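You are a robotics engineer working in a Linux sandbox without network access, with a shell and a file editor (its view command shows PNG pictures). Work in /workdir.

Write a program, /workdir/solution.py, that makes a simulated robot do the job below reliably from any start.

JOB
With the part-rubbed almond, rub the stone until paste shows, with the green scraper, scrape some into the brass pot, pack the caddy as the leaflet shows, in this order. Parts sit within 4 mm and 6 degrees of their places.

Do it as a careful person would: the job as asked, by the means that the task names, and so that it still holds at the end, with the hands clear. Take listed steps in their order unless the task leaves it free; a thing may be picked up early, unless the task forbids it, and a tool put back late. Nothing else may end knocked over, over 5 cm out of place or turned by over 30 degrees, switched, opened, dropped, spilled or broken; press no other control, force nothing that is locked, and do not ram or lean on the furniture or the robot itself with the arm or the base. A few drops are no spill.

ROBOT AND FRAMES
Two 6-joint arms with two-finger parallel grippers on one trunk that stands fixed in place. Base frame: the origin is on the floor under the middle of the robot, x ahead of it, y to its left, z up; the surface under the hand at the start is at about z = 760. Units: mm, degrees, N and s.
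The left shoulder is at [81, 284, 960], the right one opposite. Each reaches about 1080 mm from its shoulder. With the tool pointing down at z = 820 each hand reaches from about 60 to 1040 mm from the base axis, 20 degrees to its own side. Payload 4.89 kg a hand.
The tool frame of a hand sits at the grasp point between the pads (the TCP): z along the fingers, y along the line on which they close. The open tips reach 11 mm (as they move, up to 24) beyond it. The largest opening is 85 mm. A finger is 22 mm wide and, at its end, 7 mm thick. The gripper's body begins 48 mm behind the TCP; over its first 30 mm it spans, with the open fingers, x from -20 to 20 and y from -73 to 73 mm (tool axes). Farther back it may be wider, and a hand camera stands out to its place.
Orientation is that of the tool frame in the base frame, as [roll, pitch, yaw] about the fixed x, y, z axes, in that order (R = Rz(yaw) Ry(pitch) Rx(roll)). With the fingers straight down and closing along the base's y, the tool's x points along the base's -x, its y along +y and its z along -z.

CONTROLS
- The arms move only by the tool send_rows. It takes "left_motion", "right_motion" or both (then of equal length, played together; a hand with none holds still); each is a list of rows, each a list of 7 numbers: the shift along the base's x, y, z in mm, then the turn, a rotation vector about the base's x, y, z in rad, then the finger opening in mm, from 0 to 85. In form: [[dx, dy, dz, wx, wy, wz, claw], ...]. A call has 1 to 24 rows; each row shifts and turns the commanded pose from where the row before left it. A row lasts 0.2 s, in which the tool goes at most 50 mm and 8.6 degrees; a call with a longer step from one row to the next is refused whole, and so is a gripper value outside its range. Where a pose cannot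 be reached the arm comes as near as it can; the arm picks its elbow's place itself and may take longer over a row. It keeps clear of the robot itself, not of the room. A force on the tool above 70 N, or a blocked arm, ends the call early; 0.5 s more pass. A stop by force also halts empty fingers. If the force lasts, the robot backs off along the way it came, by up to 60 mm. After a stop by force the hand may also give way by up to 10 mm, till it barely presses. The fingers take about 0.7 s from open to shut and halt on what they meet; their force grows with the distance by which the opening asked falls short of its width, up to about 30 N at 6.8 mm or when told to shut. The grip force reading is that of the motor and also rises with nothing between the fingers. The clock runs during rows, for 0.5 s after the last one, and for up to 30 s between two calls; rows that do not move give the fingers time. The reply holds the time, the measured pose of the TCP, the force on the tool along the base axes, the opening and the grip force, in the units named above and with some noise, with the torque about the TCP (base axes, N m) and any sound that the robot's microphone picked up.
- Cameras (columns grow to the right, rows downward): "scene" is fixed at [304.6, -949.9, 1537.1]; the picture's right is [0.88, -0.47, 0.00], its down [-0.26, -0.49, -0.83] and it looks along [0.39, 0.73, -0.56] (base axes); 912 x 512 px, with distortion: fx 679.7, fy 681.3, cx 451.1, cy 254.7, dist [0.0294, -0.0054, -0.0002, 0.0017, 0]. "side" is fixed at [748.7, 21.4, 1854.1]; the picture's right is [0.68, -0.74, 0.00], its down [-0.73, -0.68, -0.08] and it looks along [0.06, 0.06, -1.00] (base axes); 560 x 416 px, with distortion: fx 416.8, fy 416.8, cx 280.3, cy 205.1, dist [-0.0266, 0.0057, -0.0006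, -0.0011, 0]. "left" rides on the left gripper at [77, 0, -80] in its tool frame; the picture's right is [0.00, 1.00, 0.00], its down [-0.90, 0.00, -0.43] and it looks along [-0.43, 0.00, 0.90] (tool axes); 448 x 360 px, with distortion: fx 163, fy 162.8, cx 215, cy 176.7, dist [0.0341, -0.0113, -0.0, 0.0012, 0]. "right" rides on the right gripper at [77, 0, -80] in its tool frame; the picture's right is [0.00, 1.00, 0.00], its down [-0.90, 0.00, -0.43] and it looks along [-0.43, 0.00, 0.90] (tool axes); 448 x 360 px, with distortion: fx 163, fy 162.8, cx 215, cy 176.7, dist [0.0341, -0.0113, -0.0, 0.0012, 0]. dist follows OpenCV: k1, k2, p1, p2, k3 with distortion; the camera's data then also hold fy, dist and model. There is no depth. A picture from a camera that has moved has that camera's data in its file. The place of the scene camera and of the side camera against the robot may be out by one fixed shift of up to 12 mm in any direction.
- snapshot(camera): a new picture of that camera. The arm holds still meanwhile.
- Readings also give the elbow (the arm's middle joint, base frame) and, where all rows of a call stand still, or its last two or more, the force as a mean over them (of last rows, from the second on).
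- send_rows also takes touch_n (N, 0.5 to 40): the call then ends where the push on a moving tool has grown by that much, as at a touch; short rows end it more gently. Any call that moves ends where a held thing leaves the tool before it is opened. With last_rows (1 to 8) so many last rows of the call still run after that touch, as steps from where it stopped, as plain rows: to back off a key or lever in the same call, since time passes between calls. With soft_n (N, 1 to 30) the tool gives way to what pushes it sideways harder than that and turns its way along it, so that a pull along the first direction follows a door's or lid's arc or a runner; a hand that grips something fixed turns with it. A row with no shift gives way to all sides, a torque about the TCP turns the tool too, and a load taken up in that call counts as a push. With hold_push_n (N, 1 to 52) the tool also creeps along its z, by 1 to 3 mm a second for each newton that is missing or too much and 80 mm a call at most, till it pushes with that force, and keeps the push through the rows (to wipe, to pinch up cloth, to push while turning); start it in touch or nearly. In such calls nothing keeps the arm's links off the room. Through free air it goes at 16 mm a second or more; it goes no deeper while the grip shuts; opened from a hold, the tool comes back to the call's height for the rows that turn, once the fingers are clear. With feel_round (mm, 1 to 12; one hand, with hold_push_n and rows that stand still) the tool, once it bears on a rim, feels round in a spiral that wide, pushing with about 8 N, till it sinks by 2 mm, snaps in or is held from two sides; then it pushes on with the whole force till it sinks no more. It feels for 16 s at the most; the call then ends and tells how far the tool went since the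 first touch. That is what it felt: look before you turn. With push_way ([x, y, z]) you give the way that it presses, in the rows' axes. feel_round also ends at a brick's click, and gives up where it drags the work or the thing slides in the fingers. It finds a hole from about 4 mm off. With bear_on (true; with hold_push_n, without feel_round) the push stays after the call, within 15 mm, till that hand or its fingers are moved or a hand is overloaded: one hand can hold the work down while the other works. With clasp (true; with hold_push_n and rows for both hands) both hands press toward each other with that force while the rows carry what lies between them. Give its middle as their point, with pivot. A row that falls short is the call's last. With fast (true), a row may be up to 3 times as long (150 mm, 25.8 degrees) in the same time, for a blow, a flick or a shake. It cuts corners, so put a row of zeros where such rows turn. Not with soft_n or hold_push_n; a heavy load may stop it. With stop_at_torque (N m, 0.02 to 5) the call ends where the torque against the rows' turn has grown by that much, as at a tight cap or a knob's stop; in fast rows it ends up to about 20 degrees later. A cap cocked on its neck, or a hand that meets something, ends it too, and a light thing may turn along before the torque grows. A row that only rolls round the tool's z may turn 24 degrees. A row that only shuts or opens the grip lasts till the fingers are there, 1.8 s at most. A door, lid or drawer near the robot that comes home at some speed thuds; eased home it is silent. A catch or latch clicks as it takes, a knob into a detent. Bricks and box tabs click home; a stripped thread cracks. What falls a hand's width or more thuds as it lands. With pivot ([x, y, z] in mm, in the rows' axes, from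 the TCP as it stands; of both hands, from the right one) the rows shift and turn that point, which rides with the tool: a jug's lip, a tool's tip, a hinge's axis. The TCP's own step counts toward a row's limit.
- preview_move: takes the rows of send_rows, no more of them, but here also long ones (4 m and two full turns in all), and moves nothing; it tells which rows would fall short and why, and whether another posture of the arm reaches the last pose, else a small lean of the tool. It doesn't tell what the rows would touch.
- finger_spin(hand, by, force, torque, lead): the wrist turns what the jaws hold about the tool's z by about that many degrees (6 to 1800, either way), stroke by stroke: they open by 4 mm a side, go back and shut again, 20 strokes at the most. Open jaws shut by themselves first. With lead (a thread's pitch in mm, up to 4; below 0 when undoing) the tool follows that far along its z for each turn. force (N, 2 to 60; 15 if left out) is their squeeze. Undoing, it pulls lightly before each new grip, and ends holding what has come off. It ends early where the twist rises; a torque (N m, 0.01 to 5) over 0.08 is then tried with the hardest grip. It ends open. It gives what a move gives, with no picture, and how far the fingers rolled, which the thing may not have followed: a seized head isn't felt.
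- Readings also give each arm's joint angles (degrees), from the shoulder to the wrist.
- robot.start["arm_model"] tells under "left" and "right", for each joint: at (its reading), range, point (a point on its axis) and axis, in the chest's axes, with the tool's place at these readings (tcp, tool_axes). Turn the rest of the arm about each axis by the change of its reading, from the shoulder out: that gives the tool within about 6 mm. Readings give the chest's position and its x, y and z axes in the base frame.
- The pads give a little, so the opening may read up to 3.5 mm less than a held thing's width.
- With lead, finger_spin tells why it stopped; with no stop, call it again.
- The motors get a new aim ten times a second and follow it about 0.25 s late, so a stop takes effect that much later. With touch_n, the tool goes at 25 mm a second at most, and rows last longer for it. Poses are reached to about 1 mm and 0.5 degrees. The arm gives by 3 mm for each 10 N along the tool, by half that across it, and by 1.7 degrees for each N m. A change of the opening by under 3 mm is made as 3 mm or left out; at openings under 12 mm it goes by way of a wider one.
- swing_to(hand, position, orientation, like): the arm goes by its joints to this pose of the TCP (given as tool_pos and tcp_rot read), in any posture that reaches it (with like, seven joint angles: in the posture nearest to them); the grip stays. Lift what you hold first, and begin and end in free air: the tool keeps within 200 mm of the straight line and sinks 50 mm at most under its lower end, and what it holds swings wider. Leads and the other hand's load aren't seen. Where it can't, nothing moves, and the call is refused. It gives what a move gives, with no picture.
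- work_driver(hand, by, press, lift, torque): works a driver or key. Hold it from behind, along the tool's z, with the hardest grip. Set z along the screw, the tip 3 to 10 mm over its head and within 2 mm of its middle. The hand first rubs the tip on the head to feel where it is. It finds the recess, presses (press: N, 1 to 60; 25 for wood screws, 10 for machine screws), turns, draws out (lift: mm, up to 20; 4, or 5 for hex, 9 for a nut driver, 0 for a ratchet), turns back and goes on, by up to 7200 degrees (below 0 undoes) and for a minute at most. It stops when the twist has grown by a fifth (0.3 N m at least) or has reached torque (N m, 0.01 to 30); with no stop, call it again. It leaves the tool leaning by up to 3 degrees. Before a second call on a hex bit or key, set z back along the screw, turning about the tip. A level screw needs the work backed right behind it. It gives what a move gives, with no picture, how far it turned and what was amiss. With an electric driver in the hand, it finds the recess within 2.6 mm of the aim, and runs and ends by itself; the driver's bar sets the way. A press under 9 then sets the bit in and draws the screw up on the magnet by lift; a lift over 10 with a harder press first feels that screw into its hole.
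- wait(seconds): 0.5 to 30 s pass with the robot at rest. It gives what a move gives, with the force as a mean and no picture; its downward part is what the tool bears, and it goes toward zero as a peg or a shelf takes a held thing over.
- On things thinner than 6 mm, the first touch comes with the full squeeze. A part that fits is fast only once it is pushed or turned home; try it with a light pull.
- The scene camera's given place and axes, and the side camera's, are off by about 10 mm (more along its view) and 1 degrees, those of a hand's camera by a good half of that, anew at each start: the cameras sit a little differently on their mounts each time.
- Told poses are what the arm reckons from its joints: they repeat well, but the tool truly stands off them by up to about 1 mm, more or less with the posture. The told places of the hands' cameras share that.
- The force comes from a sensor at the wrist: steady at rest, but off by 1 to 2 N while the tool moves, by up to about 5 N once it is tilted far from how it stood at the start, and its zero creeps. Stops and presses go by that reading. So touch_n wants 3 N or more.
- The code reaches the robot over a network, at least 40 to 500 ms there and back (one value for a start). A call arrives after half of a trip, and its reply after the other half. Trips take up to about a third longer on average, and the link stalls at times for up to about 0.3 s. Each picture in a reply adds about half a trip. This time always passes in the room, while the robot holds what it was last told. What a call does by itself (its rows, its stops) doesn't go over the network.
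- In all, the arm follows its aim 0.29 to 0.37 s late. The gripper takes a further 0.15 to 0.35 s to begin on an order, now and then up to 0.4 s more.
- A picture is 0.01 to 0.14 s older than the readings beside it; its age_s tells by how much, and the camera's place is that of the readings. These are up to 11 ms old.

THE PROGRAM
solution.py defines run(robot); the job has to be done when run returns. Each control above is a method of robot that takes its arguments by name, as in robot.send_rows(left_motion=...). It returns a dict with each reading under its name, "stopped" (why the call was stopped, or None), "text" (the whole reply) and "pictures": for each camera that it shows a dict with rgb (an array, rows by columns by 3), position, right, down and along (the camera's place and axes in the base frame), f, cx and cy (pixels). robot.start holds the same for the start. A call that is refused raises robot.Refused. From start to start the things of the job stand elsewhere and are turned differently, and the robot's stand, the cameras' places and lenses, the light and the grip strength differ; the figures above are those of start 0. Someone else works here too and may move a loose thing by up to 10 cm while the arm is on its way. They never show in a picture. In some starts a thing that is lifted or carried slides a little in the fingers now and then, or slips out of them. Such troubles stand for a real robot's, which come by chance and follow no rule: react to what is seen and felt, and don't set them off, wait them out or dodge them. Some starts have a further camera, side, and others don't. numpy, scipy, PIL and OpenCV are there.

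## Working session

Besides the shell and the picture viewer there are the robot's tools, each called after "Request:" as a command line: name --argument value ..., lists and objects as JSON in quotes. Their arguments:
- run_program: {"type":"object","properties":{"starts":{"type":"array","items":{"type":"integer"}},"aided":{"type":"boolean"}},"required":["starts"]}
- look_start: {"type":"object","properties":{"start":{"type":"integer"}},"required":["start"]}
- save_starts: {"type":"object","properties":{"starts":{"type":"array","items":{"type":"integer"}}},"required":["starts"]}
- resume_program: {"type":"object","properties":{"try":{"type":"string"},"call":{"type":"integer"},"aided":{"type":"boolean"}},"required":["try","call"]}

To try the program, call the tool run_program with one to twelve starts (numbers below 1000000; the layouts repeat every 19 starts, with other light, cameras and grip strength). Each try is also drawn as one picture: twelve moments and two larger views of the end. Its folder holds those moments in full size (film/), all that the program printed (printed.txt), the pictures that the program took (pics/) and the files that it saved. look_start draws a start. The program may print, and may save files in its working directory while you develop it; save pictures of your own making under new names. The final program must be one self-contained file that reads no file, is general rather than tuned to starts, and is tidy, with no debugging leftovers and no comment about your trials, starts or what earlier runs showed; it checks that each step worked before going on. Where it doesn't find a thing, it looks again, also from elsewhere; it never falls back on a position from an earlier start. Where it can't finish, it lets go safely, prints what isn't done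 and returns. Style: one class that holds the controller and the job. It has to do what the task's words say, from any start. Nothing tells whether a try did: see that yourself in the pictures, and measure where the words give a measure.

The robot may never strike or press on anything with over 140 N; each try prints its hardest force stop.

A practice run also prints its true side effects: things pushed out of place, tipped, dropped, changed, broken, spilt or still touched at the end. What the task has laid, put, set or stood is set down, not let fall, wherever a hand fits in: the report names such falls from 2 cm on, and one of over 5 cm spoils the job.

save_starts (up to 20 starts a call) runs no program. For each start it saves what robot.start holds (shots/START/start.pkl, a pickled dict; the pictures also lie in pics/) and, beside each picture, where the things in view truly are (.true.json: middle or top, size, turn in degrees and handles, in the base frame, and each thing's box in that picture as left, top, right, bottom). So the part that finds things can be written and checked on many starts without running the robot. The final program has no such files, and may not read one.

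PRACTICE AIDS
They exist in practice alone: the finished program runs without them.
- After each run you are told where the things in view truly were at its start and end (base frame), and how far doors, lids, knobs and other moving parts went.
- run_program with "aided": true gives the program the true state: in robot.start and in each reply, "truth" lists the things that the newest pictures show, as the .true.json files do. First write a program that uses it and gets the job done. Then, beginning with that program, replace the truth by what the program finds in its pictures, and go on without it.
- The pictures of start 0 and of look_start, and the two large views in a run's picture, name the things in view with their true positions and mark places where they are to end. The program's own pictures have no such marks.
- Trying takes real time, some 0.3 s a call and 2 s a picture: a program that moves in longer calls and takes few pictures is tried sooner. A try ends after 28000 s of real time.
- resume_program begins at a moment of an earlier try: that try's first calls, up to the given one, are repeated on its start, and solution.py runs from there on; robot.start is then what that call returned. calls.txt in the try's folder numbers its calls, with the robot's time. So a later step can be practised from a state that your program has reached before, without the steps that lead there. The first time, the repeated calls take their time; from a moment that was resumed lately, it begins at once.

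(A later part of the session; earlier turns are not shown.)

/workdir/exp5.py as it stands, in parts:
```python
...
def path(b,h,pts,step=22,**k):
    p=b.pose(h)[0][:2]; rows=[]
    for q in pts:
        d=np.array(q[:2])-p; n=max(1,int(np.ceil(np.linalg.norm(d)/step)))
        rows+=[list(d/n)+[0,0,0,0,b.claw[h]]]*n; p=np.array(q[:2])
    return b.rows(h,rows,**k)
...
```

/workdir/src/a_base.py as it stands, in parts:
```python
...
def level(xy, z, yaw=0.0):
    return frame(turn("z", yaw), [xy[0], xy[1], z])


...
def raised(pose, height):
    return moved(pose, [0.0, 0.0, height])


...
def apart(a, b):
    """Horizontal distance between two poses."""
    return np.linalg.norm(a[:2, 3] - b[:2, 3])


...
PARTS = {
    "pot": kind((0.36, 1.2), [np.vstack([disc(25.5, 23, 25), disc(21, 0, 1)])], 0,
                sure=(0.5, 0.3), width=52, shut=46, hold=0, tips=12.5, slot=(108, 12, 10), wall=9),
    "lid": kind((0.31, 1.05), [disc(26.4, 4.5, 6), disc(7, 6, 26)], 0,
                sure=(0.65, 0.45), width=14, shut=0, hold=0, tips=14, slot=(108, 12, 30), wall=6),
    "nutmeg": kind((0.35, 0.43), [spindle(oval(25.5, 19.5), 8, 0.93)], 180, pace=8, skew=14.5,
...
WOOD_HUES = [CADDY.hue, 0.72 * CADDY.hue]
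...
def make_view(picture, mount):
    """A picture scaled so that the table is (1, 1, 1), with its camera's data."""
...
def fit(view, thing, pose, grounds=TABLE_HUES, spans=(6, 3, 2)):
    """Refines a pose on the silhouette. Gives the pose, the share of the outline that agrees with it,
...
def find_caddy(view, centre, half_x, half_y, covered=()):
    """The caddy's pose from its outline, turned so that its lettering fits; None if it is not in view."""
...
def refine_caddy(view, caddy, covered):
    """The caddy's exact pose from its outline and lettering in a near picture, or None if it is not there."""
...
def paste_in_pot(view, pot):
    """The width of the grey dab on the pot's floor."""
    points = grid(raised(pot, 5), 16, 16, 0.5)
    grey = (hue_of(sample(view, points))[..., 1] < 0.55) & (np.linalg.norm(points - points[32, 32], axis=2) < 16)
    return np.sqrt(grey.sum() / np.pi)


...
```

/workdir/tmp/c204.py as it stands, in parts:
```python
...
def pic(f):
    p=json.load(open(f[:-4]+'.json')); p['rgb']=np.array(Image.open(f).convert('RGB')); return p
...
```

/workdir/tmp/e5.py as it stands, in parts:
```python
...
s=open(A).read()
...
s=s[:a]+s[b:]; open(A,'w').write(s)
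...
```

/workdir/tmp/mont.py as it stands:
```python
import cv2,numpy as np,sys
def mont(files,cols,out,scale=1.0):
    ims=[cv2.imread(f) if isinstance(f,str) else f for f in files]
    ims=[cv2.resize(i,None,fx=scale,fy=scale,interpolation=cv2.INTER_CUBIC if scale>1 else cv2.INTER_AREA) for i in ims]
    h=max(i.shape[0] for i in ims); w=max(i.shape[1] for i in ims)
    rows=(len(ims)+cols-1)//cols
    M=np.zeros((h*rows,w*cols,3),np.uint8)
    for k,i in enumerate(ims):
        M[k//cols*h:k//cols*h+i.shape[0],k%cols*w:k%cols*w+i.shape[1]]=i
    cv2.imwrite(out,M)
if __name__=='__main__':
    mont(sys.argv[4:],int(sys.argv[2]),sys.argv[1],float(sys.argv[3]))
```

```bash
cd /workdir; sed -n 330,740p src/c_job.py
```

```text
            plan = planner(pose)
            roll = self.scraper_roll(pose) if name == "scraper" and name in self.homes and self.setbacks else 0
            if roll and apart(pose, self.homes[name]) < 15:
                self.turn_scraper(pose, roll)
            elif roll or plan is None or pose[2, 3] > TABLE_Z + 1:
                self.retrieve(name, pose, planner)
            else:
                hand, grip = plan
                self.hover(hand, name, pose @ grip, 14)
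                if not self.still_there(hand, PARTS[name], pose, 0.4, 3.8):
                    continue
                if self.take(hand, name, pose, grip, 2.5):
                    self.homes[name] = pose
                    return hand
                self.retrieve(name, pose, planner)
        raise RuntimeError(f"the {name} cannot be taken as it lies")

    def retrieve(self, name, pose, planner):
        """Takes a part that lies awkwardly, in any way that works, to where it lies free.
        It is turned there if only that suits the hand or the planner."""
        part, home = PARTS[name], self.homes.get(name, pose)
        if apart(home, pose) < 10:
            home = roomier(self.view, part, raised(pose, TABLE_Z - pose[2, 3]))
        axes = (home if part.period else pose)[:3, :3]
        homes = sorted((frame(turn("z", yaw) @ axes, home[:3, 3]) for yaw in (0, 180, 25, -25)),
                       key=lambda home: planner(home) is None)
        changes = [level((share * part.radius, 0), 0) if part.period else level((0, 0), 0, 130 * share)
                   for share in (0, -0.45, 0.2, -0.7, 0.5)]
        heights = (pose[2, 3], TABLE_Z) if self.on_table(pose) else (WALL_Z, BOARD_Z, TABLE_Z + 3)
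        for change, height in product(changes, heights):
            pose = raised(pose, height - pose[2, 3])
            plans = [(home, *plan) for home in homes if (plan := plan_grip(name, pose, home))]
            home, hand, grip = plans[0] if plans else (None, None, None)
            if hand and reaches(hand, pose @ change @ grip):
                self.hover(hand, name, raised(pose @ change @ grip, WALL_Z + 4 - height), 6 if part.period else 18)
                if self.take(hand, name, pose, change @ grip, part.height - part.tips + 2):
                    self.homes[name] = home
                    return self.set_down(hand)
        raise RuntimeError(f"the fingers cannot get at the {name}")

    def turn_scraper(self, pose, roll):
        """Passes the scraper from the left hand to the right one, which holds it a quarter turn farther round."""
        meeting, back = level(pose[:2, 3], TABLE_Z + 45, 0 if roll > 0 else 180), level((-36, 0), 0)
        given, taken = (meeting @ rolled(PARTS["scraper"], angle * np.sign(roll)) for angle in (-45, 45))
        giver = plan_grip("scraper", pose @ back, given @ back, ("left",))
        taker = plan_grip("scraper", taken, self.homes["scraper"], ("right",))
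        if giver and taker:
            self.hover("left", "scraper", pose @ back @ giver[1], 14)
            if self.take("left", "scraper", pose, back @ giver[1], 2.5):
                self.travel("left", given @ self.held["left"][1])
                self.cross("right", taken @ raised(taker[1], 28), 30)
                self.move("right", taken @ taker[1], pace=4)
                if self.take("right", "scraper", taken, taker[1], 2.5):
                    self.let_go("left")
                    return self.set_down("right")
        raise RuntimeError("the scraper cannot be turned over")

    def hover(self, hand, name, pose, play):
        """Brings the fingers above a grip, opened by `play` more than the part is wide."""
        part = PARTS[name]
        over = raised(pose, max(part.height, 18) - part.tips + 8)
        self.travel(hand, over, part.width + play)
        self.settle(hand, over)

    def take(self, hand, name, pose, grip, slack):
        """Lowers the open fingers to within `slack` of the grip and shuts them; tells whether they have the part."""
        part, wide = PARTS[name], self.claw[hand]
        if self.feel(hand, pose @ grip, 4):
            if self.pose(hand)[2, 3] > (pose @ grip)[2, 3] + slack:
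                return False
            self.move(hand, raised(self.pose(hand), 1))
        for tighter in np.arange(0, 4, 0.6):    # what is brittle gets no more squeeze than holds it
            self.grip(hand, max(part.shut - tighter, 0))
            if self.grips(hand, part.width, 1.9):
                inside = np.linalg.inv(grip)
                inside[[0, 2], 3] = (np.linalg.inv(self.pose(hand)) @ pose)[[0, 2], 3]
                self.held[hand] = (name, np.linalg.inv(inside))
                return True
            self.grip(hand, wide)
        return False

    def lower(self, hand, goal, rise, beyond=6, force=3):
        """Lowers the held part from `rise` above the goal until it bears; tells how high above it that is."""
        pose = goal @ self.held[hand][1]
        self.settle(hand, raised(pose, rise))
        self.feel(hand, raised(self.pose(hand), -rise - beyond), force=force)
        return self.pose(hand)[2, 3] - pose[2, 3]

    def let_go(self, hand):
        """Opens the fingers and draws them up along the part's sides."""
        self.grip(hand, PARTS[self.forget_load(hand)].width + 9)
        closing = self.pose(hand)[:3, 1]
        up = [0, 0, 1] - closing[2] * closing
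        self.move(hand, moved(self.pose(hand), 30 * up / up[2]), pace=10)

    def set_down(self, hand):
        """Lays the held part back on the table."""
        name, grip = self.held[hand]
        self.travel(hand, raised(self.homes[name] @ grip, 25))
        high = self.lower(hand, self.homes[name], 25, 14)
        if high > 6:    # it may hang askew in the fingers
            self.lower(hand, self.homes[name], high + 2, 0, 8)
        self.let_go(hand)

    # -------------------------------------------------------------- rubbing

    def rub(self):
        """Rubs the almond to and fro on the steadied stone and leaves it beside the rubbed patch."""
        plan = self.plan_rubbing()
        if self.rubs_left <= RUBS - LEAST_RUBS and (plan is None or self.setbacks > 6):
            self.rubs_left = 0      # the scraper will show whether that was enough
            return
        if plan is None:
            raise RuntimeError("the almond does not lie within reach on the stone")
        hand = plan.hand
        self.steady(hand, nest_pose(plan.patch, plan.heading, plan.lean), plan.hold, NEST_GAP + 8)
        face = self.feel_stone(hand, nest_pose(self.see_almond(plan), plan.heading, plan.lean))
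        self.patch = plan.patch - self.places["stone"][:3, 3]
        bout, idle, first = max(4 - abs(plan.lean) // 3, 1), 0, self.view
        while self.rubs_left:
            if stone_creep(first, self.view, self.places["stone"]) > 5:
                raise RuntimeError("the stone creeps away under the fingertips")
            rubs = min(self.rubs_left, bout)
            rubbed = self.rub_bout(plan, face, rubs, plan.aside if rubs == self.rubs_left else plan.patch)
            drift = np.linalg.norm(self.places["almond"][:3, 3] - self.see_almond(plan))
            if rubbed and drift < 8:
                self.rubs_left -= rubbed
            elif (idle := idle + 1) == 3:
                raise RuntimeError("the almond does not stay between the fingertips")
            bout = min(2 * bout, 14) if rubbed == rubs and drift < 3 else (bout + 1) // 2
        self.release_stone()

    def plan_rubbing(self):
        """A plan, or None. Where the stone stands too far off for a good hold, it is first drawn a little nearer."""
        stone = self.locate_stone()
        for swing in (50, -50):
            if self.places["almond"] is None:
                hand = self.nearer_hand(stone)
                view = self.look(hand, stone[:3, 3], outward(hand, stone[:3, 3]) + swing, 150)
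                self.places["almond"] = measure(view, ALMOND, stone, 50, STONE_HUES, 0.4)
        almond = self.places["almond"]
        if almond is None:
            return None
        plan = plan_rub(stone, self.edge, almond)
        if plan.worth < (8 if self.patch is None else -2) and len(self.slides) < 3:
            view = self.look(self.nearer_hand(stone), stone[:3, 3] - [120, 0, 0], 0, 280)
            options = [(plan.worth, plan.worth, None)]
            for shift in free_shifts(view, stone):
                worth = plan_rub(moved(stone, shift), self.edge, moved(almond, shift)).worth
                options.append((worth - 0.05 * np.linalg.norm(shift), worth, shift))
            worth, shift = best(options)
            if worth < 3 and not self.room_made:
                self.make_room()
                return self.plan_rubbing()
            if shift is not None:
                self.slide_stone(shift)
                return self.plan_rubbing()
        return plan if plan.hand else None

    def make_room(self):
        """Slides the caddy a little toward the robot, out of the stone's way."""
        caddy, self.room_made = self.locate_caddy(), True
        hand, spot = self.nearer_hand(caddy), apply(caddy, (4, -6, BOARD_Z - TABLE_Z))
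        if room_for_caddy(self.look(hand, spot - [80, 0, 0], 0, 280), caddy, CADDY_SHIFT):
            self.press(hand, tool_pose(spot, 0, 30, FINGERTIP), [CADDY_SHIFT / 12] * 12)
            self.locate_caddy()

    def slide_stone(self, shift):
        """Slides the stone in its plate under the fingertips, which stay clear of the almond."""
        stone, almond, hand = self.places["stone"], self.places["almond"], self.nearer_hand(self.places["stone"])
        near_side = 180 + wrap(bearing(shift), 180)
        spots = [stone[:3, 3] + radius * way(near_side) for radius in (38, 0, -20)]
        spot = max(spots, key=lambda spot: 0 if almond is None else min(np.linalg.norm(spot - almond[:3, 3]), 33))
        self.slides.append(stone)
        self.press(hand, tool_pose(spot, outward(hand, spot), 30, FINGERTIP), [shift / 18] * 18)
        self.places["stone"] = moved(stone, shift)

    def return_stone(self):
        for _ in range(3):
            if not self.slides or apart(self.locate_stone(), self.slides[0]) < 15:
                return
            self.slide_stone((self.slides[0] - self.places["stone"])[:3, 3])
        raise RuntimeError("the stone does not go along with the fingertips")

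    def press(self, hand, pose, steps=()):
        """Presses the fingertips down at this pose and plays the steps; without steps the push stays."""
        self.travel(hand, raised(pose, 12), HOLD_GAP)
        zero = np.clip(self.force(hand)[2], -4, 4)
        if not self.feel(hand, raised(pose, -6), 3) or abs(self.pose(hand)[2, 3] - pose[2, 3]) > 4:
            raise RuntimeError("the fingertips did not come down at the height they should")
        self.send(hand, [np.zeros(3)] * 6 + list(steps), hold_push_n=float(zero + (11 if steps else 15)),
                  push_way=[0, 0, -1], bear_on=not steps)

    def steady(self, hand, work, hold, opening=None):
        """The hand waits beside its work while the other one comes to hold the stone down."""
        self.waiting = waiting_pose(hand, work, hold)
        self.travel(hand, self.waiting, opening)
        self.steadying = OTHER[hand]
        self.press(self.steadying, hold)

    def release_stone(self):
        holder, self.steadying = self.steadying, None
        if holder:
            self.cross(OTHER[holder], self.waiting, None, STONE_Z + 22)
            self.park(holder)

    def see_almond(self, plan):
        """Where the almond is, seen from just above it."""
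        hand, last = plan.hand, self.places["almond"][:3, 3]
        self.cross(hand, raised(nest_pose(last, plan.heading, plan.lean), 35), NEST_GAP + 8, STONE_Z + 10)
        self.view = self.snap(hand)
        almond = measure(self.view, ALMOND, level(last, STONE_Z), 40, STONE_HUES)
        if (almond is None or np.linalg.norm(almond[:3, 3] - last) > 16
                or abs(wrap(bearing(almond[:, 0]) - plan.heading, 180)) > 20):
            raise RuntimeError("the almond does not lie as it was left")
        self.places["almond"] = almond
        return almond[:3, 3]

    def feel_stone(self, hand, nest):
        """The height at which the fingertips touch the stone beside the almond, away from the other hand."""
        middle = self.places["stone"]
        beside = max((moved(nest, side * 23 * nest[:3, 1]) for side in (-1, 1)),
                     key=lambda pose: (-max(apart(pose, middle), 38), apart(pose, self.pose(OTHER[hand]))))
        self.claw[hand] = NEST_GAP + 4
        self.move(hand, raised(beside, 20), raised(beside, 6), pace=15)
        if not self.feel(hand, raised(beside, -8), 1.5) or abs(self.pose(hand)[2, 3] - nest[2, 3] + 2.5) > 2.5:
            raise RuntimeError("the stone's face is not where it should be")
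        face = self.lowest(hand, self.pose(hand))
        self.move(hand, raised(beside, 15))
        return face

    def nest_almond(self, hand, nest, face):
        """Narrows the fingertips over the almond's flanks. They must not stop wider than asked,
        or they go on to squeeze at the first touch and snap off it."""
        self.claw[hand] = NEST_GAP + 8
        self.move(hand, raised(nest, 12), pace=12)
        self.settle(hand, raised(nest, 12))
        free = self.force(hand)
        self.feel(hand, self.at_height(hand, self.pose(hand), face + 4.8), 3)
        for gap in NEST_GAP + np.array([0, 0.3, -0.2, 0.15, 0.45, -0.1, 0.4, -0.3]):
            self.grip(hand, gap)
            if self.readings[hand + "_finger_gap"] < gap:
                return free
            self.grip(hand, gap + 7)
        self.grip(hand, NEST_GAP)
        return free

    def rub_bout(self, plan, face, rubs, end):
        """Presses the almond on the stone, rubs it on the patch and slides it to the end point.
        Tells in how many of the rubs it was felt to bear the push."""
        hand, start = plan.hand, self.places["almond"][:3, 3]
        nest, ahead, across = nest_pose(start, plan.heading, plan.lean), way(plan.heading), way(plan.heading + 90)
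        free = self.nest_almond(hand, nest, face)

        def pressed(point, gain):
            """The pose abreast of a point at the height that gives the rubbing force, the fingertips off the stone."""
            deeper = gain * np.clip(RUB_FORCE - (self.force(hand) - free)[2], -3, 4)
            return self.at_height(hand, moved(nest, across * ((point - start) @ across)),
                                  max(self.lowest(hand, self.pose(hand)) - deeper, face + 1.2))

        for _ in range(4):
            if (self.force(hand) - free)[2] < 1.5:
                self.move(hand, pressed(start, 0.3))
        if self.lowest(hand, self.pose(hand)) > face + 5.3:
            raise RuntimeError("the fingertips stand on top of the almond")
        self.move(hand, pressed(start, 0.25), pressed(plan.patch, 0.25), pace=5)
        rubbed, creep = 0, 0.25 * plan.lean * ahead     # under leaning fingers the almond creeps on in each rub
        for count in range(rubs):
            along = np.clip((plan.patch - start) @ ahead, -2, 2) * ahead
            steps = np.outer(np.diff(RUB_SWING * np.sin(np.linspace(0, 8 * np.pi, 25))), across) + (along - creep) / 24
            steps[0] += (pressed(plan.patch, 0.2) - self.pose(hand))[:3, 3]
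            nest, start = moved(nest, along - creep), start + along
            if not self.send(hand, steps) and np.linalg.norm(self.force(hand) - free) > 1.5:
                rubbed += 1
            if rubbed < count:
                break
        left_at = start + across * (((end if rubbed == rubs else plan.patch) - start) @ across)
        self.move(hand, pressed(left_at, 0.2), pace=5)
        self.places["almond"] = level(left_at, STONE_Z, plan.heading)
        self.grip(hand, NEST_GAP + 8)
        self.move(hand, raised(self.pose(hand), 12))
        return rubbed

    # -------------------------------------------------------------- scraping

    def fill_pot(self):
        """Scrapes and wipes until a good dab lies in the pot; rubs more where the stone yields too little."""
        if self.rubs_left:
            self.rub()
        self.locate_stone()
        self.locate("pot", lambda pose: plan_grip("pot", pose))
        hand = self.pick("scraper", plan_scraper_grip)
        for _ in range(2):
            self.scrape(hand)
            for wipes_left in (3, 2, 1, 0):
                pot = self.locate("pot", lambda pose: (hand, tool_pose(np.zeros(3), 0)))
                if not wipes_left or not paste_on_blade(self.view, self.held_scraper(hand)):
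                    break
                self.wipe_into_pot(hand, pot)
            dab = paste_in_pot(self.view, pot)
            if dab > GOOD_DAB:
                break
        self.set_down(hand)
        if dab < LEAST_DAB:
            self.rubs_left = RUBS // 2
            raise RuntimeError("too little paste has come into the pot")

    def held_scraper(self, hand):
        """The scraper's pose, checked in the hand's last picture."""
        scraper = self.pose(hand) @ np.linalg.inv(self.held[hand][1])
        if not lies_in_hand(self.view, scraper):
            raise RuntimeError("the scraper has tipped in the fingers")
        return scraper

    def scrape(self, hand):
        """Pushes the blade's edge over the rubbed patch, lane by lane."""
        stone = self.locate_stone()
        self.held_scraper(hand)
        plan = plan_scrape(hand, self.held[hand][1], stone, self.edge, stone[:3, 3] + self.patch, self.places["almond"],
                           [swing for swing in (0, 15, 30, 45) if swing not in self.failed_swings])
        if plan is None:
            self.failed_swings = []
            raise RuntimeError("the blade cannot get at the rubbed patch")
        swing, strokes, hold = plan
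        self.failed_swings.append(swing)
        self.steady(hand, strokes[0][0], hold)
        lifted = []
        for first, last in strokes:
            self.move(hand, *lifted, raised(first, 20), raised(first, 12), pace=25)
            if not self.feel(hand, raised(first, -12)):
                raise RuntimeError("the blade did not meet the stone")
            self.send(hand, [[0, 0, -0.6]] + [(last - first)[:3, 3] / 10] * 10 + [np.zeros(3)])
            lifted = [raised(last, 20)]
        self.failed_swings.pop()
        self.release_stone()

    def wipe_into_pot(self, hand, pot):
        """Draws the blade's edge backward over the pot's floor."""
        heading = outward(hand, pot[:3, 3]) + 15 * SIDE[hand]
        ahead = way(heading)
        start = blade_pose(self.held[hand][1], [*pot[:2, 3], POT_FLOOR_Z] - 5 * ahead, heading, 58)
        self.travel(hand, raised(start, 34))
        if not self.still_there(hand, PARTS["pot"], pot, 0.15, 7):
            return
        if not self.feel(hand, raised(start, -10), 2.5) or abs(self.pose(hand)[2, 3] - start[2, 3]) > 9:
            raise RuntimeError("the blade did not meet the pot's floor")
        up, still = np.array([0, 0, 2.5]), np.zeros(3)
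        stroke = [2 * up, -12 * ahead, still, -up, -up, still] + [2.4 * ahead] * 5 + [still]
        self.send(hand, [-0.3 * up, 2.5 * ahead, 2.5 * ahead, still] + stroke * 5 + [2 * up])
        self.move(hand, raised(start, 42), pace=15)

    # -------------------------------------------------------------- packing

    def pack(self, name):
        if self.setbacks:
            self.locate_caddy()
        if name not in self.places or apart(self.places[name], self.slot(name)) > 25 or not self.check(name):
            self.put_in(self.pick(name, lambda pose: plan_grip(name, pose, self.slot(name))), name)
            if not self.check(name):
                raise RuntimeError(f"the {name} does not sit in its place")
        self.packed.append(name)

    def put_in(self, hand, name):
        """Lowers the held part into its place, feeling round a little where it bears too high."""
        part, grip = PARTS[name], self.held[hand][1]

        def goal():
            return self.slot(name) if part.period else frame(self.homes[name][:3, :3], self.slot(name)[:3, 3])

        for _ in range(3):
            self.see_slot(hand, name, heading_and_tilt(hand, goal() @ grip)[0], 35 if part.radius > 30 else 0)
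            if not reaches(hand, goal() @ grip):
                raise RuntimeError("the caddy has gone out of this hand's reach")
            self.travel(hand, raised(goal() @ grip, part.wall + 12))
            if self.still_there(hand, CADDY, self.places["caddy"], 0.08, 10):
                break
        high, place = self.lower(hand, goal(), part.wall + 12), goal()
        if high > 3:
            strict = self.setbacks < 3      # later on, allow for a part that has slid down in the fingers
            for shift in ((2, 0), (-2, 0), (0, 2), (0, -2), *product((2, -2), repeat=2)):
                self.move(hand, raised(self.pose(hand), 3))
                left = self.lower(hand, place @ level(shift, 0), high + 3)
                if left < 2.3 or (left < high - 2.5 and not strict):
                    break
            else:
                if strict:
                    raise RuntimeError(f"the {name} does not sink into its place")
                self.move(hand, raised(self.pose(hand), 3))
                self.lower(hand, place, high + 3, 1, 7)
        self.let_go(hand)

    def check(self, name):
        """Whether the part sits in its place, as seen from above; in doubt, the caddy is looked for anew."""
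        hand = min(SIDE, key=lambda hand: apart(self.pose(hand), self.slot(name)))
        heading = heading_and_tilt(hand, self.pose(hand))[0]
        if sits(self.look(hand, self.slot(name)[:3, 3], heading, 165), name, self.places["caddy"]):
            return True
        caddy = self.locate_caddy()
        view = self.look(hand, self.slot(name)[:3, 3], wrap(bearing(caddy[:, 0]) + 90, 180))
        exact = refine_caddy(view, caddy, self.packed + [name])
        return sits(view, name, caddy if exact is None else exact)


def run(robot):
    Job(robot).run()
```

```bash
cd /workdir; sed -n 255,300p runs/101_start4014/calls.txt | cut -c1-200; cat tmp/c204.py; cat tmp/v90.py; cat tmp/ld.py; cat tmp/sub.py
```

```text
255 640.5 s send_rows
256 645.1 s send_rows
257 645.2 s snapshot
258 649.0 s send_rows
259 652.0 s send_rows
260 652.1 s snapshot
261 655.3 s send_rows
262 656.8 s send_rows
263 657.0 s snapshot
264 658.7 s send_rows
265 660.3 s send_rows
266 660.5 s snapshot
267 662.2 s send_rows
268 664.6 s send_rows
269 664.8 s snapshot
270 668.6 s send_rows
271 668.7 s snapshot
272 673.0 s send_rows
273 673.2 s snapshot
274 673.4 s snapshot
275 677.0 s send_rows
276 681.0 s send_rows
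277 681.1 s snapshot
278 682.7 s send_rows
279 682.9 s snapshot
280 685.3 s send_rows
281 685.5 s snapshot
282 687.2 s send_rows
283 687.4 s snapshot
284 689.2 s send_rows
285 689.4 s snapshot
286 692.9 s send_rows
287 693.1 s snapshot
288 696.4 s send_rows
289 696.6 s snapshot
290 699.3 s send_rows
291 702.3 s send_rows
292 702.5 s snapshot
293 705.4 s send_rows
294 710.0 s send_rows
295 710.1 s snapshot
296 713.9 s send_rows
297 717.6 s send_rows
298 717.8 s snapshot
299 721.7 s send_rows
300 723.1 s send_rows
import sys,json,glob; sys.path.insert(0,'/workdir'); sys.path.insert(0,'/workdir/tmp')
from solution import *
from PIL import Image
from mont import mont
np.set_printoptions(precision=2,suppress=True,linewidth=200)
def pic(f):
    p=json.load(open(f[:-4]+'.json')); p['rgb']=np.array(Image.open(f).convert('RGB')); return p
if __name__=='__main__':
    fs=sorted(glob.glob('runs/064_start204/pics/*.png'))[4:13]
    ims=[cv2.imread(f) for f in fs]
    cv2.imwrite('tmp/m204.png',np.vstack([np.hstack(ims[i:i+3]) for i in (0,3,6)]))
from c204 import *
# caddy; scraper pot spatula sandalwood turmeric nutmeg lid  (x y z yaw)
E={3012:"616 -126 769 -111 646 -53 777 -111 588 -231 783 0 681 -71 774 -111 615 -24 778 -111 580 -117 777 -111 627 -173 779 -112 588 -231 803 0",
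3013:"603 -62 769 -88 603 18 777 -88 619 -169 783 0 641 13 774 -88 564 34 778 92 566 -68 777 -88 634 -101 779 -88 619 -169 803 0",
3014:"561 -224 769 -99 574 -146 777 -99 557 -333 783 0 613 -157 774 -99 538 -125 778 -99 524 -223 777 -99 581 -268 779 -99 556 -334 803 0",
3015:"643 -167 769 -113 675 -95 777 -113 612 -272 783 0 710 -114 774 -113 646 -65 778 67 608 -156 777 -113 652 -215 779 -114 613 -272 803 0",
3016:"675 -73 769 -89 676 6 777 -89 688 -181 783 0 715 2 774 -90 636 22 778 91 639 -77 777 -89 703 -113 779 -91 689 -181 803 0",
3017:"674 -90 769 -93 679 -12 777 -93 681 -198 783 0 718 -18 774 -93 641 7 778 -93 637 -93 777 -92 700 -131 779 -94 681 -199 803 0",
3018:"709 -25 769 -87 706 54 777 -86 726 -132 783 0 746 51 774 -87 666 70 778 -87 671 -30 777 -86 738 -63 779 -88 726 -132 803 0",
3019:"582 -246 769 -97 594 -167 777 -98 581 -355 783 0 633 -177 774 -97 558 -146 778 -97 545 -244 777 -97 604 -288 779 -101 580 -354 803 0",
3020:"720 -127 769 -87 719 -47 777 -87 737 -234 783 0 759 -51 774 -87 679 -33 778 93 684 -134 777 -87 752 -166 779 -88 737 -234 803 0",
3021:"707 11 769 -106 729 86 777 -106 690 -97 783 0 767 72 774 -105 697 113 778 -106 670 16 777 -105 723 -36 779 -107 690 -96 803 0",
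3022:"718 -51 769 -90 721 26 777 -90 730 -159 783 0 759 23 774 -90 682 46 778 -90 681 -56 777 -90 746 -92 779 -91 730 -159 803 0",
3023:"608 -102 769 71 581 -175 777 71 631 4 783 0 545 -159 774 71 611 -203 778 71 644 -110 777 72 593 -55 779 71 631 5 803 0"}
N='scraper pot spatula sandalwood turmeric nutmeg lid'.split(); Z=[777,783,774,778,777,779,803]
def rect(v,P,h): return np.clip(sample(v,grid(P,h,h,h/50))*[155,172,200],0,255).astype(np.uint8)[::-1,:,::-1].copy()
ims=[]
for s,t in E.items():
    a=np.array(t.split(),float).reshape(-1,4); C=level(a[0],760,a[0,3])
    d=[np.linalg.norm(apply(np.linalg.inv(C),[*p[:2],0])[:2]-PARTS[n].slot[:2]) for n,p in zip(N,a[1:])]
    y=[abs(wrap(p[3]-a[0,3],PARTS[n].period)) for n,p in zip(N,a[1:]) if PARTS[n].period]
    slot=C@level((108,12),15); cand=[]
    for f in sorted(glob.glob(f'runs/090_start{s}/pics/*.png'))[14:]:
        if np.linalg.norm(np.array(json.load(open(f[:-4]+'.json'))['position'][:2])-slot[:2,3])<70:
            v=make_view(pic(f),np.zeros(6)); cand.append((paste_in_pot(v,raised(slot,-5))*(fit(v,PARTS['pot'],raised(slot,-5),WOOD_HUES,(10,4,2))[1]>0.2),rect(v,slot,40)))
    w,im=max(cand,key=lambda c:c[0]); cv2.putText(im,str(s),(2,12),0,0.4,(0,255,255),1); ims.append(im)
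    print(s,'max mm %.1f'%max(d),N[np.argmax(d)],'deg',max(y),'dz',np.abs(a[1:,2]-Z).max(),'dab %.0f'%w)
mont(ims,6,'tmp/v90.png',2)
import sys,pickle,glob; sys.path.insert(0,'/workdir'); sys.path.insert(0,'/workdir/tmp')
from solution import *
from mont import mont
def load(*pats):
    for f in sorted(f for pat in pats for f in glob.glob('/workdir/runs/'+pat)):
        p=pickle.load(open(f,'rb'))
        if p['hand']=='scene': continue
        p['id']=f.split('/')[-2].replace('_start','_')+'/'+f.split('/')[-1][1:4]
        yield p,make_view(p,p['mount'])
def tp(p,n,z=None):
    t=p['truth'][NM[n]]; return level(t['centre'],t['foot_top_z'][0] if z is None else z,t.get('yaw') or 0)
def rect(v,P,hx,hy,st): return np.clip(sample(v,grid(P,hx,hy,st))*[155,172,200],0,255).astype(np.uint8)[::-1,:,::-1].copy()
A,B,C,D=['/workdir/src/'+x for x in('a_base.py','b_plan.py','c_job.py','z_dbg.py')]
def sub(f,a,b):
    s=open(f).read(); assert s.count(a)==1,(f,a,s.count(a)); open(f,'w').write(s.replace(a,b))
```

```bash
cd /workdir; cat > tmp/q1.py <<'E'
from c204 import *
fs=[f for f in sorted(glob.glob('runs/101_start4014/pics/*.png')) if 225<=int(f.split('/')[-1][:3])<=270]
print(fs)
ims=[cv2.imread(f) for f in fs]
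for im,f in zip(ims,fs): cv2.putText(im,f.split('/')[-1],(5,15),0,0.5,(0,0,255),1)
mont(ims,4,'tmp/q1.png',1)
E
python3 tmp/q1.py; cat tmp/mont.py
```

```text
['runs/101_start4014/pics/227_right.png', 'runs/101_start4014/pics/237_right.png', 'runs/101_start4014/pics/241_right.png', 'runs/101_start4014/pics/246_right.png', 'runs/101_start4014/pics/248_right.png', 'runs/101_start4014/pics/256_right.png', 'runs/101_start4014/pics/259_right.png', 'runs/101_start4014/pics/262_right.png', 'runs/101_start4014/pics/267_right.png', 'runs/101_start4014/pics/269_right.png']
import cv2,numpy as np,sys
def mont(files,cols,out,scale=1.0):
    ims=[cv2.imread(f) if isinstance(f,str) else f for f in files]
    ims=[cv2.resize(i,None,fx=scale,fy=scale,interpolation=cv2.INTER_CUBIC if scale>1 else cv2.INTER_AREA) for i in ims]
    h=max(i.shape[0] for i in ims); w=max(i.shape[1] for i in ims)
    rows=(len(ims)+cols-1)//cols
    M=np.zeros((h*rows,w*cols,3),np.uint8)
    for k,i in enumerate(ims):
        M[k//cols*h:k//cols*h+i.shape[0],k%cols*w:k%cols*w+i.shape[1]]=i
    cv2.imwrite(out,M)
if __name__=='__main__':
    mont(sys.argv[4:],int(sys.argv[2]),sys.argv[1],float(sys.argv[3]))
```

View /workdir/tmp/q1.png

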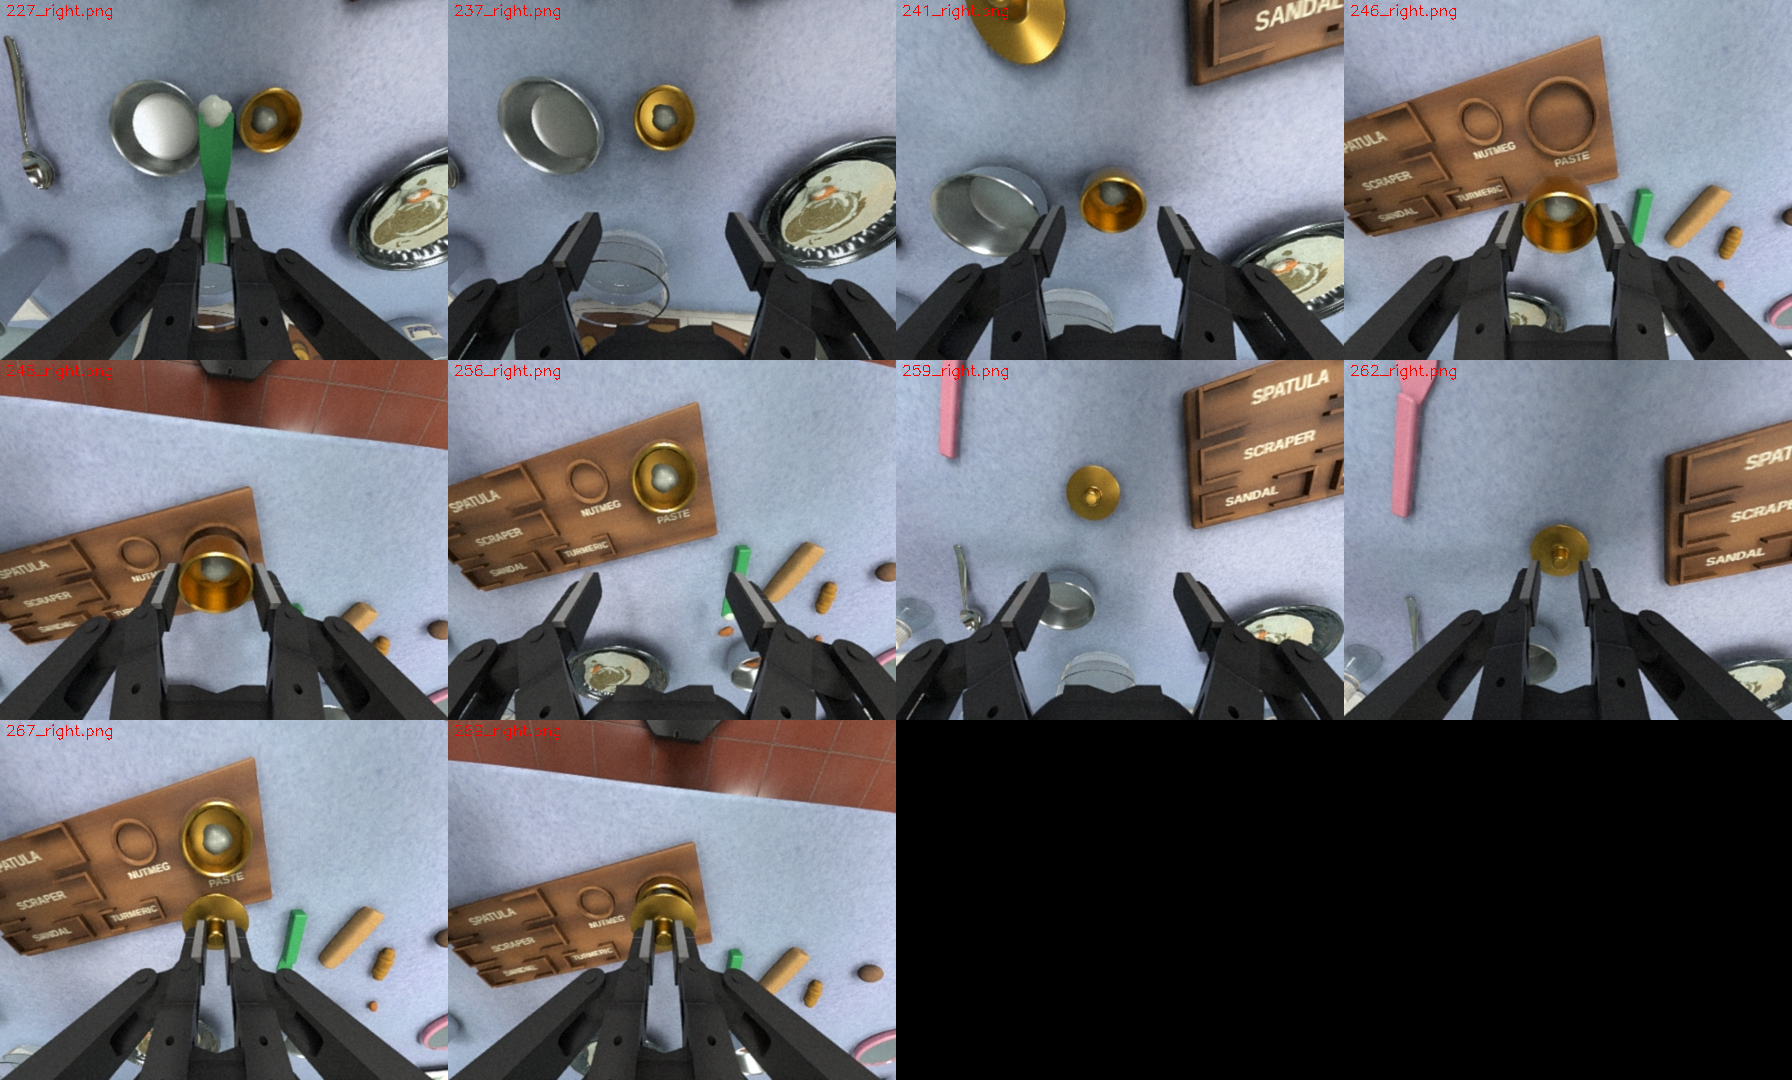

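```bash
cd /workdir; cat > tmp/q1.py <<'E'
from c204 import *
fs=[f for f in sorted(glob.glob('runs/101_start4014/pics/*.png')) if 274<=int(f.split('/')[-1][:3])<=291]
print(fs)
ims=[cv2.imread(f) for f in fs]
for im,f in zip(ims,fs): cv2.putText(im,f.split('/')[-1],(5,15),0,0.5,(0,0,255),1)
mont(ims,4,'tmp/q1.png',1)
E
python3 tmp/q1.py
```

```text
['runs/101_start4014/pics/275_right.png', 'runs/101_start4014/pics/277_right.png', 'runs/101_start4014/pics/279_right.png', 'runs/101_start4014/pics/283_right.png', 'runs/101_start4014/pics/285_right.png', 'runs/101_start4014/pics/287_right.png', 'runs/101_start4014/pics/289_right.png', 'runs/101_start4014/pics/291_right.png']
```

View /workdir/tmp/q1.png

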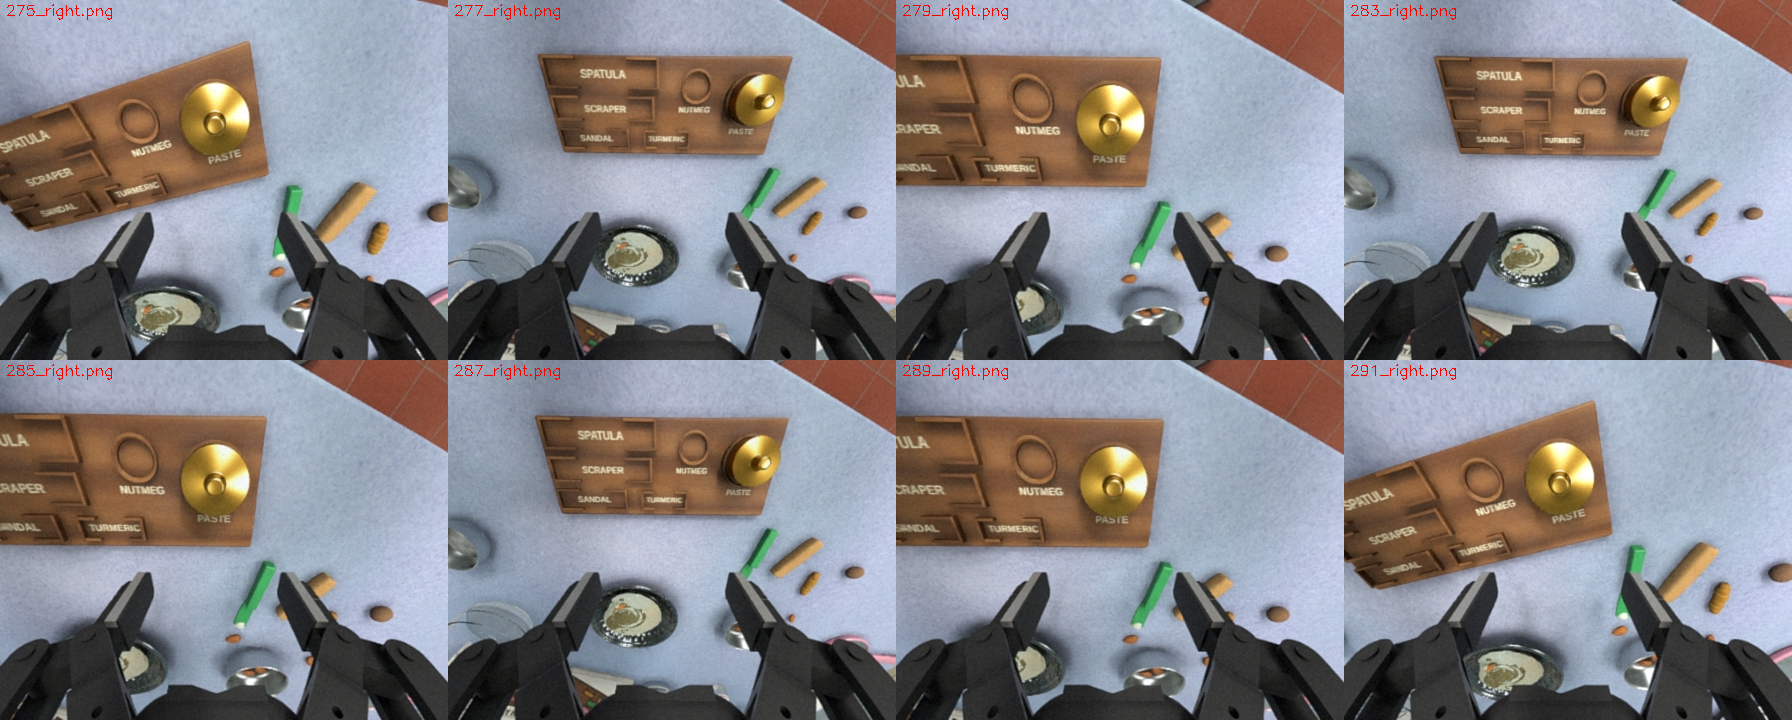

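```bash
cd /workdir; cat > tmp/q2.py <<'E'
from c204 import *
import os
def calib(run,hand):
    # replay calibration offline
    fs=[f for f in sorted(glob.glob(run+'/pics/*_%s.png'%hand)) if not os.path.basename(f).startswith('000')]
    return fs
for n in (275,279,285,289,291):
    v=make_view(pic(f'runs/101_start4014/pics/{n}_right.png'),np.zeros(6))
    v0=make_view(pic(f'runs/101_start4014/pics/277_right.png'),np.zeros(6))
    C=find_caddy(v0,level((590,30),760),300,300,['pot'])
    C=refine_caddy(v,C,['pot','lid'])
    slot=C@level((108,12),30)
    p,a,l=fit(v,PARTS['lid'],slot,WOOD_HUES,(4,2))
    print(n,slot[:3,3],'dab',paste_in_pot(v,raised(slot,-20)),'agree',a,'apart',apart(p,slot),'larger',l)
E
python3 tmp/q2.py; cat src/z_dbg.py; ls runs | wc -l; ls runs/*/*check.pkl | wc -l
```

```text
275 [589.05 -84.46 790.  ] dab 6.128667601500942 agree 0.75 apart 5.097620696763546 larger 1.097612217510727
279 [587.92 -81.31 790.  ] dab 7.356132180109627 agree 0.74 apart 1.6035624770433605 larger 1.200836300134438
285 [588.02 -81.38 790.  ] dab 6.93287767191607 agree 0.75 apart 1.8466246373949766 larger 1.2612315227753397
289 [587.99 -81.42 790.  ] dab 7.918778161951929 agree 0.71 apart 1.6418669754688553 larger 1.2211712362620344
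291 [589.07 -84.71 790.  ] dab 5.753627391751592 agree 0.75 apart 5.201078756004219 larger 1.1196871637635006


import pickle as _pk
NM={'pot':'brass pot','lid':'pot lid','nutmeg':'nutmeg','turmeric':'turmeric root','sandalwood':'sandalwood stick','scraper':'green scraper','spatula':'face-pack spatula','caddy':'teak caddy','stone':'rubbing stone','almond':'part-rubbed almond'}
np.set_printoptions(precision=1,suppress=True,linewidth=200)
_log=open('log.txt','w')
def LOG(*a): print(*a,file=_log,flush=True)
class Spy:
    def __init__(s,r):
        s.r=r; s.start=r.start; s.Refused=r.Refused; s.T={}; s.n=0; s.clock=0; s.note(r.start)
    def note(s,r):
        tr=r.get('truth'); s.clock=r.get('clock',s.clock)
        if tr:
            for t in (tr['things'] if isinstance(tr,dict) else tr): s.T[t['name']]=t
        return r
    def send_rows(s,**k):
        s.n+=1; r=s.note(s.r.send_rows(**k))
        odd=[x for x in r if 'reach' in x]
        if odd or (r['stopped'] and 'as much as' not in r['stopped']): LOG('  !!',s.n,odd,r['stopped'])
        if getattr(s,'verbose',0):
            h='left' if 'left_motion' in k else 'right'; LOG('    ',s.n,r[h+'_tool_pos'],r[h+'_wrist_force'],r[h+'_finger_gap'],r[h+'_gripper_force'],'touch' if r['stopped'] else '')
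        return r
    def snapshot(s,camera):
        import sys
        s.n+=1; r=s.note(s.r.snapshot(camera=camera)); j=s.job
        names=[]; f=sys._getframe(2)
        while f: names.append(f.f_code.co_name); f=f.f_back
        tag=[n for n in names if n not in('look','near','search','w','<listcomp>','guesses','snap','_still','still_there')][0]
        p=dict(r['pictures'][camera]); p.update(truth=dict(s.T),mount=j.mount.get(camera),places=dict(j.places),held=j.held.get(camera),packed=list(j.packed),tool=j.pose(camera) if camera in SIDE else None,hand=camera)
        _pk.dump(p,open(f'v{s.n:03d}_{tag}.pkl','wb'))
        return r
def _wrap(name):
    f=getattr(Job,name)
    def w(s,*a,**k):
        R=s.robot; v=getattr(R,'verbose',0)
        if name in('rub','fill_pot','pack','scrape','wipe_into_pot','set_down','steady','pick','slide_stone','retrieve','make_room','turn_scraper'): LOG(f'[{R.n} t{R.clock:.0f}]',name,[x for x in a if isinstance(x,(str,tuple))])
        if name in('rub','fill_pot','pack'): _pk.dump({x:y for x,y in s.__dict__.items() if x not in('robot','readings','wide_views','view')},open(f's{R.n:03d}.pkl','wb'))
        if name in('rub_bout','scrape','wipe_into_pot','lower','slide_stone','take','feel_stone','press'): R.verbose=1
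        def rel(n,P,t=None):
            t=R.T.get(NM[n]); 
            if t is None or P is None: return 'n/a'
            return f"{n} off {apply(np.linalg.inv(P),t['centre'])[:2]} yaw {wrap(t['yaw']-bearing(P[:,0])):.1f} foot {t['foot_top_z'][0]-P[2,3]:.1f} tilt {t['tilt']}"
        if name in('lower','scrape','wipe_into_pot'): n,g=s.held[a[0]]; LOG('  in hand',rel(n,s.pose(a[0])@np.linalg.inv(g)))
        try: r=f(s,*a,**k)
        except RuntimeError as e:
            if name in('rub','fill_pot','pack','survey'): LOG('  FAIL',R.n,e)
            raise
        finally: R.verbose=v
        if name=='search': LOG('  found',R.n,rel(a[0],r), rel('almond',s.places['almond']) if a[0]=='stone' else '')
        if name=='see_almond': LOG('  ',rel('almond',s.places['almond']),r[:2],'left',s.rubs_left)
        if name=='calibrate': LOG('  mount',a[0],s.mount[a[0]],rel('caddy',s.places['caddy']))
        if name=='see_slot': LOG('  ',R.n,rel('caddy',s.places['caddy']))
        if name=='plan_rubbing' and r: LOG('  plan',r.hand,r.lean,'%.0f %.0f'%(r.heading,r.worth),s.places['stone'][:2,3])
        if name in('check','take'): LOG('  ',name,r)
        if name=='lower': LOG('  high %.1f'%r)
        if name=='pack' and 'teak caddy' in R.T:
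            c=R.T['teak caddy']; x,y,z=PARTS[a[0]].slot; LOG('  PACKED',rel(a[0],level(c['centre'],760,c['yaw'])@level((x,y),z)))
        return r
    setattr(Job,name,w)
for _n in 'survey rub fill_pot pack scrape wipe_into_pot set_down steady pick search see_almond calibrate see_slot lower rub_bout slide_stone plan_rubbing take retrieve check make_room feel_stone press turn_scraper'.split(): _wrap(_n)
_st=Job.still_there
def _still(s,hand,thing,*a):
    ok=_st(s,hand,thing,*a)
    if not ok: LOG('   still False',[n for n in PARTS if PARTS[n] is thing] or 'caddy')
    return ok
Job.still_there=_still
def _wf(name):
    f=globals()[name]
    def w(*a): r=f(*a); LOG('  ',name,r); return r
    globals()[name]=w
for _n in('paste_in_pot','paste_on_blade','sits'): _wf(_n)
CADS={0: [707.0, 11.0], 1: [758.0, -52.0], 2: [608.0, -102.0], 3: [659.0, -120.0], 4: [613.0, -37.0], 5: [628.0, -182.0], 6: [604.0, -221.0], 7: [655.0, -200.0], 8: [676.0, -18.0], 9: [686.0, -113.0], 10: [616.0, -126.0], 11: [603.0, -62.0], 12: [561.0, -224.0], 13: [643.0, -166.0], 14: [675.0, -73.0], 15: [673.0, -91.0], 16: [709.0, -25.0], 17: [582.0, -246.0], 18: [720.0, -129.0]}
def run(robot):
    spy=Spy(robot); spy.job=job=Job(spy)
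    if 'teak caddy' not in spy.T: return job.run()
    lay=min(CADS,key=lambda i:np.linalg.norm(np.array(CADS[i])-spy.T['teak caddy']['centre'][:2])); mode=PLAN.get(lay,PLAN.get('*')); LOG('layout',lay,mode)
    global RUBS,LEAST_DAB,GOOD_DAB,LEAST_RUBS
    if mode=='all': return job.run()
    if callable(mode): job.attempt("survey",job.survey); return mode(job,spy)
    if mode!='pack': RUBS=job.rubs_left=abs(mode); LEAST_DAB,GOOD_DAB,LEAST_RUBS=4,6,2
    if mode!='pack' and mode<0: return job.run()
    steps=[job.survey]
    if mode=='pack': steps+=[lambda n=n:job.pack(n) for n in PARTS]
    else: job.rubs_left=mode; steps+=[job.rub,job.fill_pot,job.return_stone]
    fails=0
    for st in steps:
        for _ in range(4):
            if spy.clock>LIMIT: break
            try: st(); break
            except (RuntimeError,robot.Refused) as e:
                print('trouble',spy.n,e); job.clear_hands()
    job.clear_hands()
328
455
```

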